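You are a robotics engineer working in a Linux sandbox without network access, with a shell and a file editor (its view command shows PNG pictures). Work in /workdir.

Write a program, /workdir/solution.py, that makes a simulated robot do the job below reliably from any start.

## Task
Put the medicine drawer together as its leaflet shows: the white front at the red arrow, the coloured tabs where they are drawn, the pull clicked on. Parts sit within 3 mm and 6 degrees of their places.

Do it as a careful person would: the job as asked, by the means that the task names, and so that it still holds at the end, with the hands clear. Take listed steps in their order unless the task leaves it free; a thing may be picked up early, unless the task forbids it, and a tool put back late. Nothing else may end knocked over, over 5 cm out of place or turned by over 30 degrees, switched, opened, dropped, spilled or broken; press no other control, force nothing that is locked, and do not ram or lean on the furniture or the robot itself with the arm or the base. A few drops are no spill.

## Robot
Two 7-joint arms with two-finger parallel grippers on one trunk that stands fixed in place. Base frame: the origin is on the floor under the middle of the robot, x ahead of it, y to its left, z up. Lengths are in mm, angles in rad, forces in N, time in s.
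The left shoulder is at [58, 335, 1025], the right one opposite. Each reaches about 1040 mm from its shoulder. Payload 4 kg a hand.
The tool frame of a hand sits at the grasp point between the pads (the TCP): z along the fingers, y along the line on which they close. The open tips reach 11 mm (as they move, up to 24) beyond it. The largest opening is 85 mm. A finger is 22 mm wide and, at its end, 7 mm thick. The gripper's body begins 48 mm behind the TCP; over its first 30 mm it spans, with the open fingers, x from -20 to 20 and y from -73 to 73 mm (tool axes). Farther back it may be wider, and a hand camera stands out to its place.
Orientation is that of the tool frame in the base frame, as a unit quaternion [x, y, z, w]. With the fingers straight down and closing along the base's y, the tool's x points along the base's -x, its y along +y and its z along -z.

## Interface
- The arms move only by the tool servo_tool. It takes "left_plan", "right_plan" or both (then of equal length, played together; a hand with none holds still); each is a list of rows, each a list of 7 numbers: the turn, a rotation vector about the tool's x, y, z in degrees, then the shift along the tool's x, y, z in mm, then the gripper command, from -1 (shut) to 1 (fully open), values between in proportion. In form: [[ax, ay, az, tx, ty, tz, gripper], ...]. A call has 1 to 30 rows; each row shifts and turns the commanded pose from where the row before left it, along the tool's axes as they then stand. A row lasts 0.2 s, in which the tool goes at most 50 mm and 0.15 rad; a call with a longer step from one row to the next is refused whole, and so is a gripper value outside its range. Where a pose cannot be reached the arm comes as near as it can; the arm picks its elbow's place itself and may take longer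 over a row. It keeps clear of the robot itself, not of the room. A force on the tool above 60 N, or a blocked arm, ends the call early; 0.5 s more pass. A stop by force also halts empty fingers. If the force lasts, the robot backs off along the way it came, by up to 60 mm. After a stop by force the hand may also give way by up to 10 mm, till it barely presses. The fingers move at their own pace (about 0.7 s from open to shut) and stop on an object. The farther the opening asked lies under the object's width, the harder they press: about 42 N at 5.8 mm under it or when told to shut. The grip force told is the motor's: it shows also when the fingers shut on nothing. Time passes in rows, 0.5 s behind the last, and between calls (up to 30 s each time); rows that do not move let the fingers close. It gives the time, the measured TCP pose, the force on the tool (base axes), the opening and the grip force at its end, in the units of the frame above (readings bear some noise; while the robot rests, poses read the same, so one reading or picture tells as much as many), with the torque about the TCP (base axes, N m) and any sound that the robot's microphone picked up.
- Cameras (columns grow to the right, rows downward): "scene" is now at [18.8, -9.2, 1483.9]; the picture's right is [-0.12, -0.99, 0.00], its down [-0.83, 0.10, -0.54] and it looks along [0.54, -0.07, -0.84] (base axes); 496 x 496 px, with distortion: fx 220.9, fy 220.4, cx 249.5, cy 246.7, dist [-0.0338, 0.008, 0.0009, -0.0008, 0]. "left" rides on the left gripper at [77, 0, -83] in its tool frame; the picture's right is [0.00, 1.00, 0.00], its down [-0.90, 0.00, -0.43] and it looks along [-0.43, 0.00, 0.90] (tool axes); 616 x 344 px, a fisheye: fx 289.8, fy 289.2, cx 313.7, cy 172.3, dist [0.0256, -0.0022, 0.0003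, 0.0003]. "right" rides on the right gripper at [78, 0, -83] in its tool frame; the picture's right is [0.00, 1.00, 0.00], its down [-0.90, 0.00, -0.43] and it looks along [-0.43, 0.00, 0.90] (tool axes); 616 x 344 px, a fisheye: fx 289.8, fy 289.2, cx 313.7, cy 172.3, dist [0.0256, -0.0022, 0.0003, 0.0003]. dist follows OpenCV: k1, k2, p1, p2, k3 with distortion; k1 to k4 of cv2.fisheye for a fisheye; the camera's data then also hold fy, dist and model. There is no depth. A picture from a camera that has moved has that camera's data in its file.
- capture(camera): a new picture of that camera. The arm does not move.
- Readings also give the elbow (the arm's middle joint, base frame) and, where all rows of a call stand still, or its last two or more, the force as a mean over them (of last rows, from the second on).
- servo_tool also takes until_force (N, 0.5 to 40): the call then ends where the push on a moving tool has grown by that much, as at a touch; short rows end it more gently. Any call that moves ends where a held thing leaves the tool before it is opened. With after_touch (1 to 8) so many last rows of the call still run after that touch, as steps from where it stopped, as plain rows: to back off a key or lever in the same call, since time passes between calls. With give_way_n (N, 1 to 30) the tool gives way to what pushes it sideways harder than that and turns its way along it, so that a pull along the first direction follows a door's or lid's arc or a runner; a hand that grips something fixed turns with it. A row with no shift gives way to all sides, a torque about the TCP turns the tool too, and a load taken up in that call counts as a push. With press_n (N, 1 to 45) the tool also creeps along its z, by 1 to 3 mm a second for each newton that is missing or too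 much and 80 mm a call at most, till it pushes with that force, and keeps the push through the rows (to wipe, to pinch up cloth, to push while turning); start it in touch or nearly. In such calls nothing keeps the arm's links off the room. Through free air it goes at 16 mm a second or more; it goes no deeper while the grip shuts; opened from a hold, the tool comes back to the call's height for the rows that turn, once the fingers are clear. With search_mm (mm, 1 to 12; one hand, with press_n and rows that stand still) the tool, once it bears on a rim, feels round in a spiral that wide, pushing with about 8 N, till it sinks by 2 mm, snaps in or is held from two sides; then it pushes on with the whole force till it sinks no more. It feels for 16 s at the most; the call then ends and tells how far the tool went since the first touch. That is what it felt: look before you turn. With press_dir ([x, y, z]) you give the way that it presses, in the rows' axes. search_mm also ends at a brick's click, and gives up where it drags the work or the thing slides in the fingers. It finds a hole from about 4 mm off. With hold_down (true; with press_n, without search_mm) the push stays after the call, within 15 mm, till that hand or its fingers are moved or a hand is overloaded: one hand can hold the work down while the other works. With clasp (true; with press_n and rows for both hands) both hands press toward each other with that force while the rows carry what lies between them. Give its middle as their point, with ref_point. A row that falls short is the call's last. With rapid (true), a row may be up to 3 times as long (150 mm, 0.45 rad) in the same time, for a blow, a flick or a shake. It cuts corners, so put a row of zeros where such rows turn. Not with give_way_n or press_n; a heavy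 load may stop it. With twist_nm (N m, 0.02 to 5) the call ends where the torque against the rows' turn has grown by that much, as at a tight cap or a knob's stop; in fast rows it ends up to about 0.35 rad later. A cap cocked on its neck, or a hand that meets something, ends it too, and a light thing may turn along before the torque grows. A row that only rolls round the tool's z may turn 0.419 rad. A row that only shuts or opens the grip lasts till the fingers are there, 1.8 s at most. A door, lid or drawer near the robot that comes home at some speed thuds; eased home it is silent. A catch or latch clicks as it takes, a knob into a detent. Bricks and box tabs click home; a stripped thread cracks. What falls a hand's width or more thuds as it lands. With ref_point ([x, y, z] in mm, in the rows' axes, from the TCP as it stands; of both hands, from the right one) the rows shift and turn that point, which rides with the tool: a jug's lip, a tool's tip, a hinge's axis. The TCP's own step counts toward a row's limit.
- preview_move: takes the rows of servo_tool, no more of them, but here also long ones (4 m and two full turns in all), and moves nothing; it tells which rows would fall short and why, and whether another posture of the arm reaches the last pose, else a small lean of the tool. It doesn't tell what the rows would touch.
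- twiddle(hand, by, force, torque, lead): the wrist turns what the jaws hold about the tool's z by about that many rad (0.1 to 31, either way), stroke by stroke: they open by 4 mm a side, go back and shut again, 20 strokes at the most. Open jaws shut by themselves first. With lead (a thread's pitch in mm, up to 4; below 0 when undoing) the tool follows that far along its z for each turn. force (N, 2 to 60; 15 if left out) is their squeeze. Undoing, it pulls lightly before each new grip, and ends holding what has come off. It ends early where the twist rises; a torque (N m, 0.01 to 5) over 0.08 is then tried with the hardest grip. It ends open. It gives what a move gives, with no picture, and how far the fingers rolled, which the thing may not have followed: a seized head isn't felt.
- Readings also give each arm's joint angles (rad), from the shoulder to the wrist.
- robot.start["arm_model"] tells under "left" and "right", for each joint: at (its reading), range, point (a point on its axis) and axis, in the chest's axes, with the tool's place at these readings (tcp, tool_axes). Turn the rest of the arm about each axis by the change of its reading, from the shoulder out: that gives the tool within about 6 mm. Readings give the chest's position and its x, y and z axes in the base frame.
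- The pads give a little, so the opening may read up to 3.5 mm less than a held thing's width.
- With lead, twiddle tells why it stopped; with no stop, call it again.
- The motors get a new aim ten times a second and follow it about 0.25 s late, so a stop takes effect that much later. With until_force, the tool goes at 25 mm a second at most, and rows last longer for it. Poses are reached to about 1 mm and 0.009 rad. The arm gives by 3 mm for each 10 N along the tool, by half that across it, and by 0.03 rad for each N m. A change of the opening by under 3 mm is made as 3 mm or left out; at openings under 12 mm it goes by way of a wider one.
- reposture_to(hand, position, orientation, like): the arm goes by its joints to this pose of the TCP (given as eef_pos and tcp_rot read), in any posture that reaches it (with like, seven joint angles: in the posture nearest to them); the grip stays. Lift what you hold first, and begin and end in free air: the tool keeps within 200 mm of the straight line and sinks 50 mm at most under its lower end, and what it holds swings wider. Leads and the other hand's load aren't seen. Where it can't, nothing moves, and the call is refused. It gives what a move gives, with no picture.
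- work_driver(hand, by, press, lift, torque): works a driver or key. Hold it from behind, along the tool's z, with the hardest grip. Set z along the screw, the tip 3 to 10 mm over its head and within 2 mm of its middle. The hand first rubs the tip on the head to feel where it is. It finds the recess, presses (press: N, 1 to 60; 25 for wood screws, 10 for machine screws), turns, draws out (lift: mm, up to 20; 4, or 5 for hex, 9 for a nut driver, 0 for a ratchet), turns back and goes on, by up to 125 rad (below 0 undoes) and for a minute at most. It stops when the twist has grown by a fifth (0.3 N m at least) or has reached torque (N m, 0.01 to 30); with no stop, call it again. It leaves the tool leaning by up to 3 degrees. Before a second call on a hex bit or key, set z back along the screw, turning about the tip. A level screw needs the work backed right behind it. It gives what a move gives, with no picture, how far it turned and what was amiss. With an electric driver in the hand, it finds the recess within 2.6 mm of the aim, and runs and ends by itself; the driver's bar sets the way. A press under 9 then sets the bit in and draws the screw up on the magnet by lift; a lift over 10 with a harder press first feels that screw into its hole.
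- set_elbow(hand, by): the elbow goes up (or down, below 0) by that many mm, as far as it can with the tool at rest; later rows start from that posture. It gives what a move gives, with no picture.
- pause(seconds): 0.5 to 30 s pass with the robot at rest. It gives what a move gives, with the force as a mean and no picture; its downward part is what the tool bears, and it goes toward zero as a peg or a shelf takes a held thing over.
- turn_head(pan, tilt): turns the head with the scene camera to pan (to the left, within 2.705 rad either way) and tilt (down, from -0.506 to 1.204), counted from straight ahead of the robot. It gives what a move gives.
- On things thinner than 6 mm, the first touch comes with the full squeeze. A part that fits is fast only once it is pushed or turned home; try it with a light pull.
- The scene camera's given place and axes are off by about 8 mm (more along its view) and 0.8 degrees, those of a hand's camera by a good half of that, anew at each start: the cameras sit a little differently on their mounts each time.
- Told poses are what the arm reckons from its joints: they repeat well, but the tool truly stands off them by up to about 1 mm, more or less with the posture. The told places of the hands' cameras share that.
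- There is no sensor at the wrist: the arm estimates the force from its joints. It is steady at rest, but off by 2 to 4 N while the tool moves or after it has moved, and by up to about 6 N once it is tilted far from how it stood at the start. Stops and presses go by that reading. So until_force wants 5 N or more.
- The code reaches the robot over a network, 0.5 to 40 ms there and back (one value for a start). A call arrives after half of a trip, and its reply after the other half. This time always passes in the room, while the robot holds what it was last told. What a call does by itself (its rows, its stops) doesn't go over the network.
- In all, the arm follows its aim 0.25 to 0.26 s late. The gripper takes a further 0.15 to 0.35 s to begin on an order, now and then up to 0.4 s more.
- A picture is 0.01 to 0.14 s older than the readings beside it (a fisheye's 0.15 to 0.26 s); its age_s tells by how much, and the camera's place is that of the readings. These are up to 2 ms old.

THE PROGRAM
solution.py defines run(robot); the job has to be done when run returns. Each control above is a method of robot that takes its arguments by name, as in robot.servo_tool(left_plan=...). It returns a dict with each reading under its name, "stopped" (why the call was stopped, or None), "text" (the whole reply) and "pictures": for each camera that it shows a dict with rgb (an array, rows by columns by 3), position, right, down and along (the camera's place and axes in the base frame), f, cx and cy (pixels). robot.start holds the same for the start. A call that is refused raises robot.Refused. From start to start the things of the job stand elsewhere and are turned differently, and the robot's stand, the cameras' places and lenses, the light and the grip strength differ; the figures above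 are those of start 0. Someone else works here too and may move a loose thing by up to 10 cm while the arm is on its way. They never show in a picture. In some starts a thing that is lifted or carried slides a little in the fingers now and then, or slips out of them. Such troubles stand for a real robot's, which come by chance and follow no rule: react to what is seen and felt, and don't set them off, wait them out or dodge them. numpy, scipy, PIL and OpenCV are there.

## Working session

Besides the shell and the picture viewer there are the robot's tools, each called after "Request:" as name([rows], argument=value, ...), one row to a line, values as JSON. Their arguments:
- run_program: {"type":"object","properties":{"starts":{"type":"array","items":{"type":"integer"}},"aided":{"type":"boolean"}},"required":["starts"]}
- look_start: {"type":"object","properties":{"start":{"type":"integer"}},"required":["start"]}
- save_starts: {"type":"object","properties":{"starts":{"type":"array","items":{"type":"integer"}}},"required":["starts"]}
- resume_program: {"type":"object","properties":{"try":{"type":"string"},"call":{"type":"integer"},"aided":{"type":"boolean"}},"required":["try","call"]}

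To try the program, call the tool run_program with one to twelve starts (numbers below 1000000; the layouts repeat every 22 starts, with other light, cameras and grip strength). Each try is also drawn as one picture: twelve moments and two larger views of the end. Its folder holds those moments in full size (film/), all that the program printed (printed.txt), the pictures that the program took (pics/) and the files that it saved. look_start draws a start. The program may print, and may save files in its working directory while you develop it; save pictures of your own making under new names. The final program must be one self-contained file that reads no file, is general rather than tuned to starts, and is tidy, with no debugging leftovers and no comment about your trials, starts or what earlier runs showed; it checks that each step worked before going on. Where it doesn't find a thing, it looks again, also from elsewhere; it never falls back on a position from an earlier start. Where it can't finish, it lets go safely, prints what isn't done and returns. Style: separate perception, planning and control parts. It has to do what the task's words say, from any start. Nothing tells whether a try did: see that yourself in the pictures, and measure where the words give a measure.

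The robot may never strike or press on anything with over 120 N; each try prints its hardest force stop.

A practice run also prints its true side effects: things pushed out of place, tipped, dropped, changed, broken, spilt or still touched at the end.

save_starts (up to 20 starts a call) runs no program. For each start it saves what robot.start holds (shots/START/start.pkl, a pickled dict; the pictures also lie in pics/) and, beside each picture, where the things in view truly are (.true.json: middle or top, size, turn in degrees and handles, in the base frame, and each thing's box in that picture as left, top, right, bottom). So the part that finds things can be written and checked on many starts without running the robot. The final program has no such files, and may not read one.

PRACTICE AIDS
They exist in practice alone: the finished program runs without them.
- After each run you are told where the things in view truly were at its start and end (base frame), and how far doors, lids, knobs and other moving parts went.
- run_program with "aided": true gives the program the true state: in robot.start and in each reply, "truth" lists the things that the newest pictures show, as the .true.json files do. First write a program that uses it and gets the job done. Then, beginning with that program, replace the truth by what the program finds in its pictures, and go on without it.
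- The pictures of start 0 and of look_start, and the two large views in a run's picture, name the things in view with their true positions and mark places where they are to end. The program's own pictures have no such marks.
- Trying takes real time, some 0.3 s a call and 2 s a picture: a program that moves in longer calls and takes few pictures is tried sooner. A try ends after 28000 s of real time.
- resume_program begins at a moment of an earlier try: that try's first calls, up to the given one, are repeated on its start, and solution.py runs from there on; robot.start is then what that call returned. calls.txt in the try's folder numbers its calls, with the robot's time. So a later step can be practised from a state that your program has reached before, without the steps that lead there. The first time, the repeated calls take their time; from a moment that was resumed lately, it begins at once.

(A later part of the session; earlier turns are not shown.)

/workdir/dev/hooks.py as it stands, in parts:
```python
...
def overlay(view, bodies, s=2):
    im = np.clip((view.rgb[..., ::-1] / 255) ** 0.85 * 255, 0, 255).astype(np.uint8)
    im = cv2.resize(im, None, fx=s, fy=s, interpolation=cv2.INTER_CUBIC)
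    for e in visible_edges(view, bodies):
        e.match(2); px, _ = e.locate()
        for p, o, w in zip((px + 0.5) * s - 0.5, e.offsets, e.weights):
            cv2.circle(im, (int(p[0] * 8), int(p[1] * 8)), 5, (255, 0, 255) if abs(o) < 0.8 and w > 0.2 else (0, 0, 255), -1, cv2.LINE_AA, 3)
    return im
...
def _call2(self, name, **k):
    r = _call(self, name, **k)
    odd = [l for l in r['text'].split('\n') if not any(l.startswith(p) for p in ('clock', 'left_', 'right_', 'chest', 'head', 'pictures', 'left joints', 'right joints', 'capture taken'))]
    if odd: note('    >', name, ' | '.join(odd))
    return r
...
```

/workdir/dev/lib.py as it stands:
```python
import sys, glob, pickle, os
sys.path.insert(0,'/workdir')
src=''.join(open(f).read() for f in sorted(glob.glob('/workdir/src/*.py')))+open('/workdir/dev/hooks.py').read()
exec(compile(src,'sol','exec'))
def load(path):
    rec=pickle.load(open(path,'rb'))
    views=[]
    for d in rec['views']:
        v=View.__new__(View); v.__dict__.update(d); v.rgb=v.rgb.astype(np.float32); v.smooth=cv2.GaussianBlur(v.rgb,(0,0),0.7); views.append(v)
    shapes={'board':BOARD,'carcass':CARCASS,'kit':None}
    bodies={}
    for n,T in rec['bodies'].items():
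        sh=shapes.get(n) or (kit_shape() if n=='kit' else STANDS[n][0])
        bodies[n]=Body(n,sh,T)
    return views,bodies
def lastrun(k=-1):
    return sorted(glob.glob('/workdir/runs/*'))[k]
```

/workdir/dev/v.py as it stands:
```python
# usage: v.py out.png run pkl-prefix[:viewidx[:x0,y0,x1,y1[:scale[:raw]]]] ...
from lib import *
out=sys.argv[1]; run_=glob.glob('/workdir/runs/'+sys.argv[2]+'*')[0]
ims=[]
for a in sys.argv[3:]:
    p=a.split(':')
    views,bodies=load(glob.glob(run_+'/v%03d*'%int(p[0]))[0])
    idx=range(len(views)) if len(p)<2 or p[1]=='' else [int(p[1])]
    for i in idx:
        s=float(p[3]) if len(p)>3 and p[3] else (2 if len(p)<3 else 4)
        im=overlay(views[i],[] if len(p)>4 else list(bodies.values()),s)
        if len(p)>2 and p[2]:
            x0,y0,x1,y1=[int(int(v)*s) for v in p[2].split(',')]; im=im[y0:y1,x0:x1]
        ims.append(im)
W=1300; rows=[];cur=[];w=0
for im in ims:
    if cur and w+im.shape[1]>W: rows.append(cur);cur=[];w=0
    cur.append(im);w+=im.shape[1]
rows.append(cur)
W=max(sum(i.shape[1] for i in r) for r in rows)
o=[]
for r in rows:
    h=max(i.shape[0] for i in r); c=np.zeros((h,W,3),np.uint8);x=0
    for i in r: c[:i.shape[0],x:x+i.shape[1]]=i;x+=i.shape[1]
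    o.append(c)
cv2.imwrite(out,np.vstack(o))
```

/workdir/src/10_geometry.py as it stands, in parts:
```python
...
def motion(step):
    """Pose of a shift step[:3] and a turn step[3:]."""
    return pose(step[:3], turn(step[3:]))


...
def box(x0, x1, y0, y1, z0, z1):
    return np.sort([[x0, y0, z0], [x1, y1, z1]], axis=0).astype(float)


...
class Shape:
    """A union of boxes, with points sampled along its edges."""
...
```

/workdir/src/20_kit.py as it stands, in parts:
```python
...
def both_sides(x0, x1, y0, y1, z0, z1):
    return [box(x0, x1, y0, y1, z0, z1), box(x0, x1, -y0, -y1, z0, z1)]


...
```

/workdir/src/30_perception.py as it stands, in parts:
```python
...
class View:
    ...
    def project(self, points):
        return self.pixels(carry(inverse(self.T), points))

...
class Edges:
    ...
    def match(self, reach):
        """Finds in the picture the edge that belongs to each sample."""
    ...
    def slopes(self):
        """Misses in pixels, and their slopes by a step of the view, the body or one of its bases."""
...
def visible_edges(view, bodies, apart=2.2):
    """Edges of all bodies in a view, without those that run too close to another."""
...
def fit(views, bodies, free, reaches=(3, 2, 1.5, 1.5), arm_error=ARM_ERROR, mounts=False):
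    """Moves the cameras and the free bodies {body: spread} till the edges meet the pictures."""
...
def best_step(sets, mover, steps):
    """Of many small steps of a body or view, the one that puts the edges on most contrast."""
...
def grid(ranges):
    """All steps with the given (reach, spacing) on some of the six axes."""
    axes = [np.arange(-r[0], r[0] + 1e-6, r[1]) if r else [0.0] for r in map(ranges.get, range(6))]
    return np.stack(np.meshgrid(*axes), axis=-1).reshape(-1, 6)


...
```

```bash
cd /workdir && cut -c1-220 runs/011_start0/log.txt | tail -n +8; cd dev; python3 v.py ../pics/a.png 011 3:0:228,90,388,260:2.7:r 4:0:228,90,388,260:2.7:r 5:0:228,90,388,260:2.7:r 6:0:228,90,388,260:2.7:r 7:0:228,90,388,260:2.7:r 8:0:228,90,388,260:2.7:r
```

```text
  19.5     > capture taken
  19.5 view left [-9.20 1.23 0.32 0.19 0.13 0.03] 0.84
  19.5     > capture taken
  19.5 view right [1.03 8.50 0.04 -0.04 -0.18 -0.02] 0.88
  19.5 kit [689.79 20.00 750.75 0.00 -0.00 0.19] [[-5.05 1.81 2.65 -0.18 -0.26 0.06] [-3.08 7.89 -2.66 -0.33 -0.08 -0.33]]
  19.5   [v001_survey]
  23.3     > capture taken
  23.3   [v002_pick]
  23.3 pick red tab 0.81 [0.24 0.06 -0.05 0.00 -0.07 -0.02] [-0.02 -0.20 0.58]
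  27.7 gripped None 10.90 41.50 [-0.40 -0.80 0.30] [-0.13 -0.32 0.28 -0.00 0.08 -0.15] 644.29
  28.8 lifted None 10.90 [-1.40 -0.60 0.40]
  36.5     > capture taken
  36.5     > capture taken
  36.5   [v003_red_tab]
  39.1     > capture taken
  39.1     > capture taken
  39.1   [v004_red_tab]
  41.7     > capture taken
  41.7     > capture taken
  41.7   [v005_red_tab]
  44.3     > capture taken
  44.3     > capture taken
  44.3   [v006_red_tab]
  47.1     > capture taken
  47.1     > capture taken
  47.1   [v007_red_tab]
  54.5     > capture taken
  54.5     > capture taken
  54.5   [v008_red_tab]
  68.9     > capture taken
  68.9   [v009_pick]
  68.9 pick name plate 0.88 [-0.08 -0.03 0.02 -0.00 0.58 -0.38] [-0.45 -0.05 0.78]
  74.8 gripped None 2.40 36.60 [-0.70 -1.00 1.00] [-0.26 -0.25 -0.35 -0.18 -0.24 0.22] 625.00
  75.9 lifted None 2.40 [0.20 -1.80 1.20]
  83.7     > capture taken
  83.7     > capture taken
  83.7   [v010_name_plate]
  86.3     > capture taken
  86.3     > capture taken
  86.3   [v011_name_plate]
  88.8     > capture taken
  88.8     > capture taken
  88.8   [v012_name_plate]
  91.4     > capture taken
  91.4     > capture taken
  91.4   [v013_name_plate]
  94.2     > capture taken
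  94.2     > capture taken
  94.2   [v014_name_plate]
  99.0     > capture taken
  99.0     > capture taken
  99.0   [v015_name_plate]
 110.5     > servo_tool stopped in row 1 (right hand): the force on the tool changed by as much as was asked; the commanded pose now lies on the row's line, as far along as the tool got
 114.7     > capture taken
 114.7   [v016_pick]
 114.7 pick pull 0.76 [0.26 -0.22 0.02 -0.08 -2.21 -0.36] [0.49 -0.12 0.13]
 120.6 gripped None 15.00 41.20 [0.90 -0.90 -0.10] [-0.59 -0.53 0.24 -0.30 0.31 -0.00] 540.89
 121.7 lifted None 15.00 [0.60 -0.90 0.20]
 129.4     > capture taken
 129.4     > capture taken
 129.4   [v017_pull]
 132.0     > capture taken
 132.0     > capture taken
 132.0   [v018_pull]
 134.6     > capture taken
 134.6     > capture taken
 134.6   [v019_pull]
 137.2     > capture taken
 137.2     > capture taken
 137.2   [v020_pull]
 140.0     > capture taken
 140.0     > capture taken
 140.0   [v021_pull]
 144.8     > capture taken
 144.8     > capture taken
 144.8   [v022_pull]
```

View /workdir/pics/a.png

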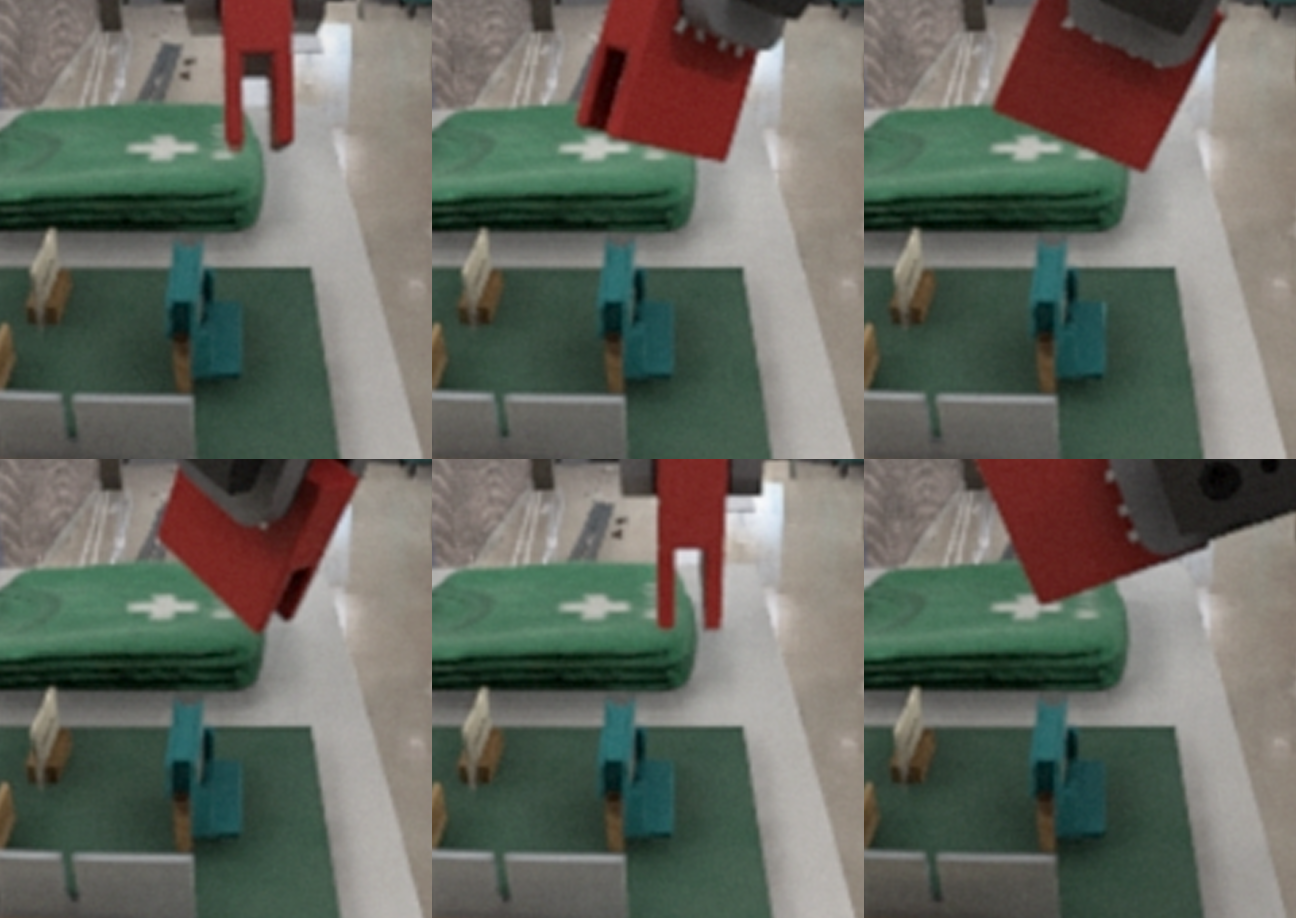

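```bash
cd /workdir && sed -i "s/if not any(l.startswith(p)/if 'capture taken' not in l and not any(l.startswith(p)/" dev/hooks.py; cd dev; python3 v.py ../pics/a.png 011 17:0:228,30,388,190:2.7:r 18:0:228,30,388,190:2.7:r 19:0:228,30,388,190:2.7:r 20:0:228,30,388,190:2.7:r 21:0:228,30,388,190:2.7:r 22:0:228,30,388,190:2.7:r 17:1:228,130,388,290:2.7:r 16:0:228,30,388,190:2.7:r 12:0:228,30,388,190:2.7:r
```

```text
(no output)
```

View /workdir/pics/a.png

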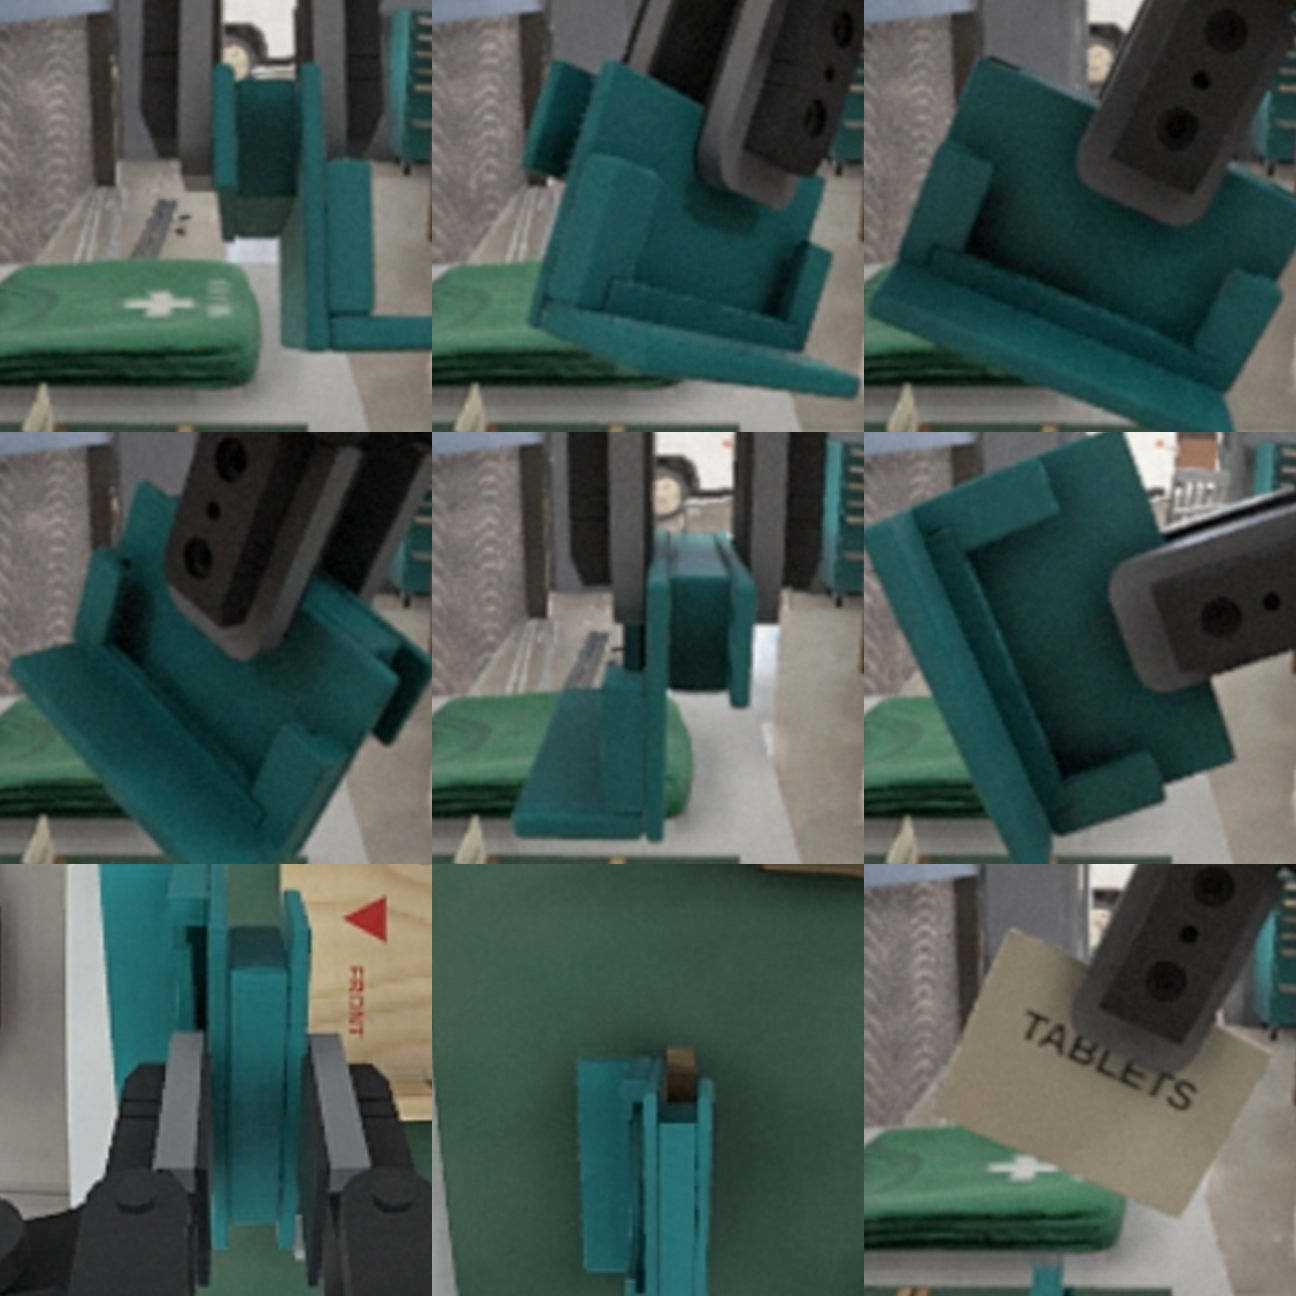

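```bash
cd /workdir/dev && cat > dims.py <<'EOF'
from lib import *
def pull(p):
    return ([box(-p['xo'],-p['xi'],-31,31,0,40), box(p['xi'],p['xo'],-p['yb'],p['yb'],p['zb'],40), box(-p['xi'],p['xi'],-p['ybr'],p['ybr'],p['zbr'],40),
      box(-p['lip'],-p['xo'],-31,31,0,p['zl']), box(-p['xr'],-p['xo'],-p['yi'],p['yi'],p['zl'],p['zled'])]
      +both_sides(-p['xr'],-p['xo'],p['yi'],31,p['zl'],p['zr'])+both_sides(-p['xr'],-p['xf'],p['yf'],p['yi'],p['zled'],p['zr']))
def tab(p):
    return [box(-p['xo'],p['xo'],-p['y'],p['y'],p['zs'],32),box(-p['xo'],-p['xi'],-p['y'],p['y'],0,p['zs']),box(p['xi'],p['xo'],-p['y'],p['y'],0,p['zs'])]
def go(name,ids,mk,p,axes):
    recs=[load(glob.glob('/workdir/runs/011*/v%03d*'%i)[0]) for i in ids]
    for it in range(5):
        sh=Shape(mk(p),1.0)
        num={k:0 for k in p}; den={k:1e-3 for k in p}
        for views,B in recs:
            b=B[name]; b.shape=sh
            if it==0:
                for v in views:
                    st=best_step(visible_edges(v,[b]),v,grid({0:(5,.5),1:(5,.5),2:(4,2)})); v.error[:]=v.error@motion(st)
            for v in views: fit([v],[b],{},(3,2,1.5),(3,3,3,1,1,1))
            for v in views:
              for e in visible_edges(v,[b]):
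                e.match(3 if it<2 else 2); miss,sl=e.slopes(); g=sl[b][:,:3]; w=e.weights/(1+(miss/1.)**2)
                for k in p:
                    ax=axes[k]; m=(np.abs(np.abs(e.points[:,ax])-p[k])<1e-6)&(e.directions[:,ax]==0)
                    J=g[m,ax]*np.sign(e.points[m,ax]); num[k]+=-(w[m]*J*miss[m]).sum(); den[k]+=(w[m]*J*J).sum()
        for k in p: p[k]+=num[k]/den[k]*0.8
    print({k:(round(p[k],2),int(den[k])) for k in p})
    ims=[]
    for views,B in recs:
        v=views[0]; c=v.project(B[name].middle).astype(int); im=overlay(v,[B[name]],3)
        ims.append(im[max(0,c[1]-72)*3:,(c[0]-72)*3:][:432,:432])
    return np.vstack([np.hstack(ims[:3]),np.hstack(ims[3:6])])
p=dict(xo=7.41,xi=4.4,yb=31.01,zb=20.5,ybr=24.6,zbr=22.1,lip=27.4,zl=4.01,xr=13.0,yi=25.5,zled=8.0,zr=25.,xf=10.4,yf=21.)
ax={k:'xyz'.index(k[0]) if k!='lip' else 0 for k in p}
a=go('pull',range(17,23),pull,p,ax)
p=dict(xo=5.4,xi=2.4,y=15.,zs=14.)
go('red tab',range(3,9),tab,p,{k:'xyz'.index(k[0]) for k in p})
cv2.imwrite('../pics/a.png',a)
EOF
python3 dims.py
```

```text
{'xo': (7.25, 3128), 'xi': (4.38, 2406), 'yb': (30.99, 348), 'zb': (22.26, 49), 'ybr': (24.73, 343), 'zbr': (22.04, 112), 'lip': (27.47, 1176), 'zl': (4.39, 1074), 'xr': (13.42, 1049), 'yi': (25.92, 33), 'zled': (8.55, 338), 'zr': (25.38, 233), 'xf': (10.2, 156), 'yf': (21.38, 364)}
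{'xo': (5.39, 2883), 'xi': (2.4, 885), 'y': (14.99, 1715), 'zs': (14.05, 122)}
```

View /workdir/pics/a.png

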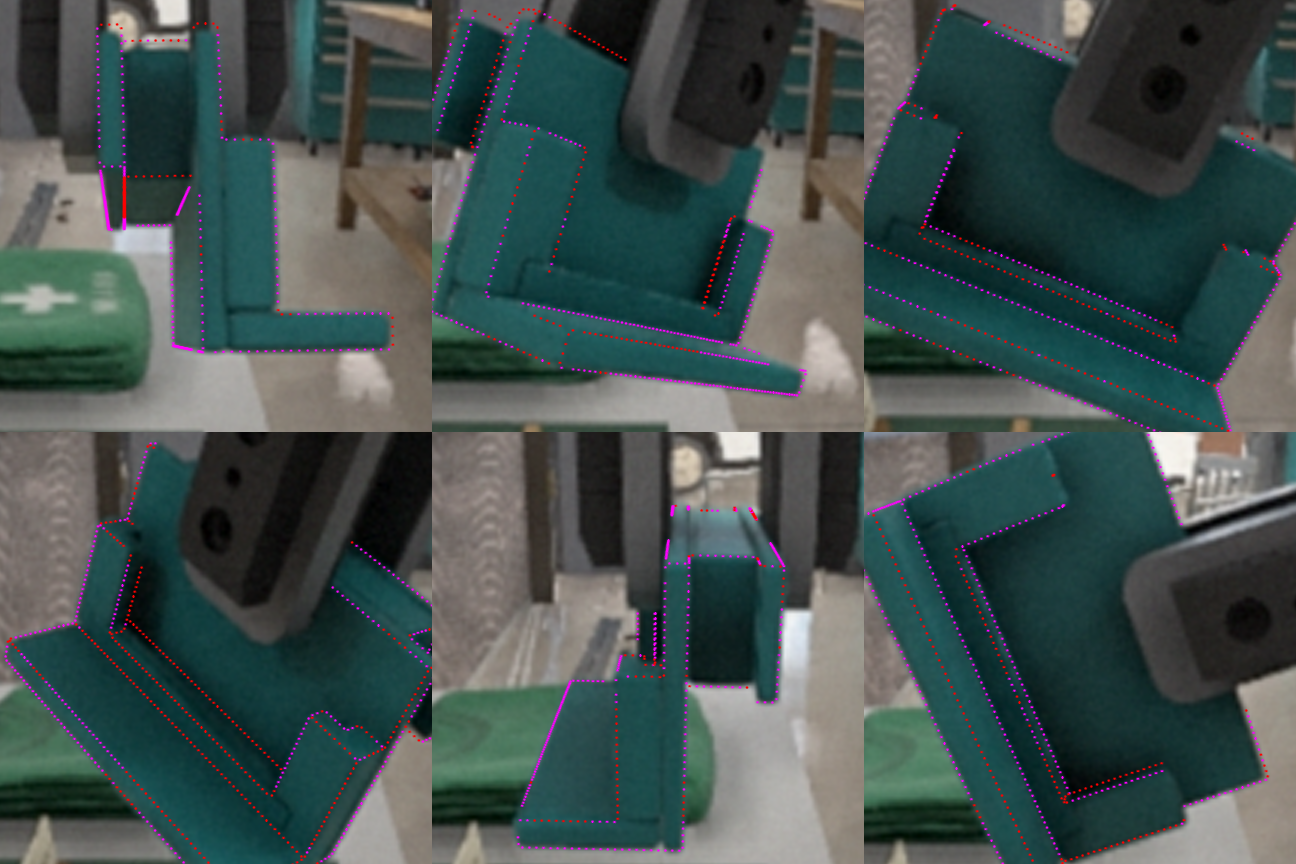

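```bash
cd /workdir/dev && sed -i "s/,40)/,p['zt'])/g; s/p=dict(xo=7.41,xi=4.4,yb=31.01,zb=20.5,ybr=24.6,zbr=22.1,/p=dict(zt=38,xled=13.01,xo=7.41,xi=4.4,yb=31.01,zb=20.5,ybr=24.6,zbr=21.1,/; s/box(-p\['xr'\],-p\['xo'\],-p\['yi'\],p\['yi'\],p\['zl'\],p\['zled'\])/box(-p['xled'],-p['xo'],-p['yi'],p['yi'],p['zl'],p['zled'])/; s/range(5)/range(8)/" dims.py && python3 dims.py && python3 - <<'EOF'
from lib import *
ims=[]
for i,k,c in ((17,1,(290,160)),(21,1,(325,165)),(19,1,(290,160)),(16,0,(300,135))):
    v,B=load(glob.glob('/workdir/runs/011*/v%03d*'%i)[0]); im=v[k].rgb[c[1]-36:c[1]+44,c[0]-20:c[0]+20,::-1]
    im=np.clip(im/im.max(),0,1)**0.7*255
    ims.append(cv2.resize(im.astype(np.uint8),None,fx=8,fy=8,interpolation=cv2.INTER_CUBIC))
cv2.imwrite('../pics/a.png',np.vstack([cv2.imread('../pics/a.png')[:432,:1280],np.hstack(ims)]))
EOF
```

```text
{'zt': (38.5, 1068), 'xled': (13.17, 146), 'xo': (7.19, 3581), 'xi': (4.41, 2367), 'yb': (30.93, 379), 'zb': (21.75, 50), 'ybr': (24.61, 349), 'zbr': (21.4, 137), 'lip': (27.33, 1247), 'zl': (4.23, 987), 'xr': (13.44, 990), 'yi': (26.25, 52), 'zled': (8.25, 387), 'zr': (25.05, 249), 'xf': (10.2, 152), 'yf': (21.48, 351)}
{'xo': (5.39, 2888), 'xi': (2.4, 896), 'y': (14.98, 1713), 'zs': (14.05, 123)}
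```

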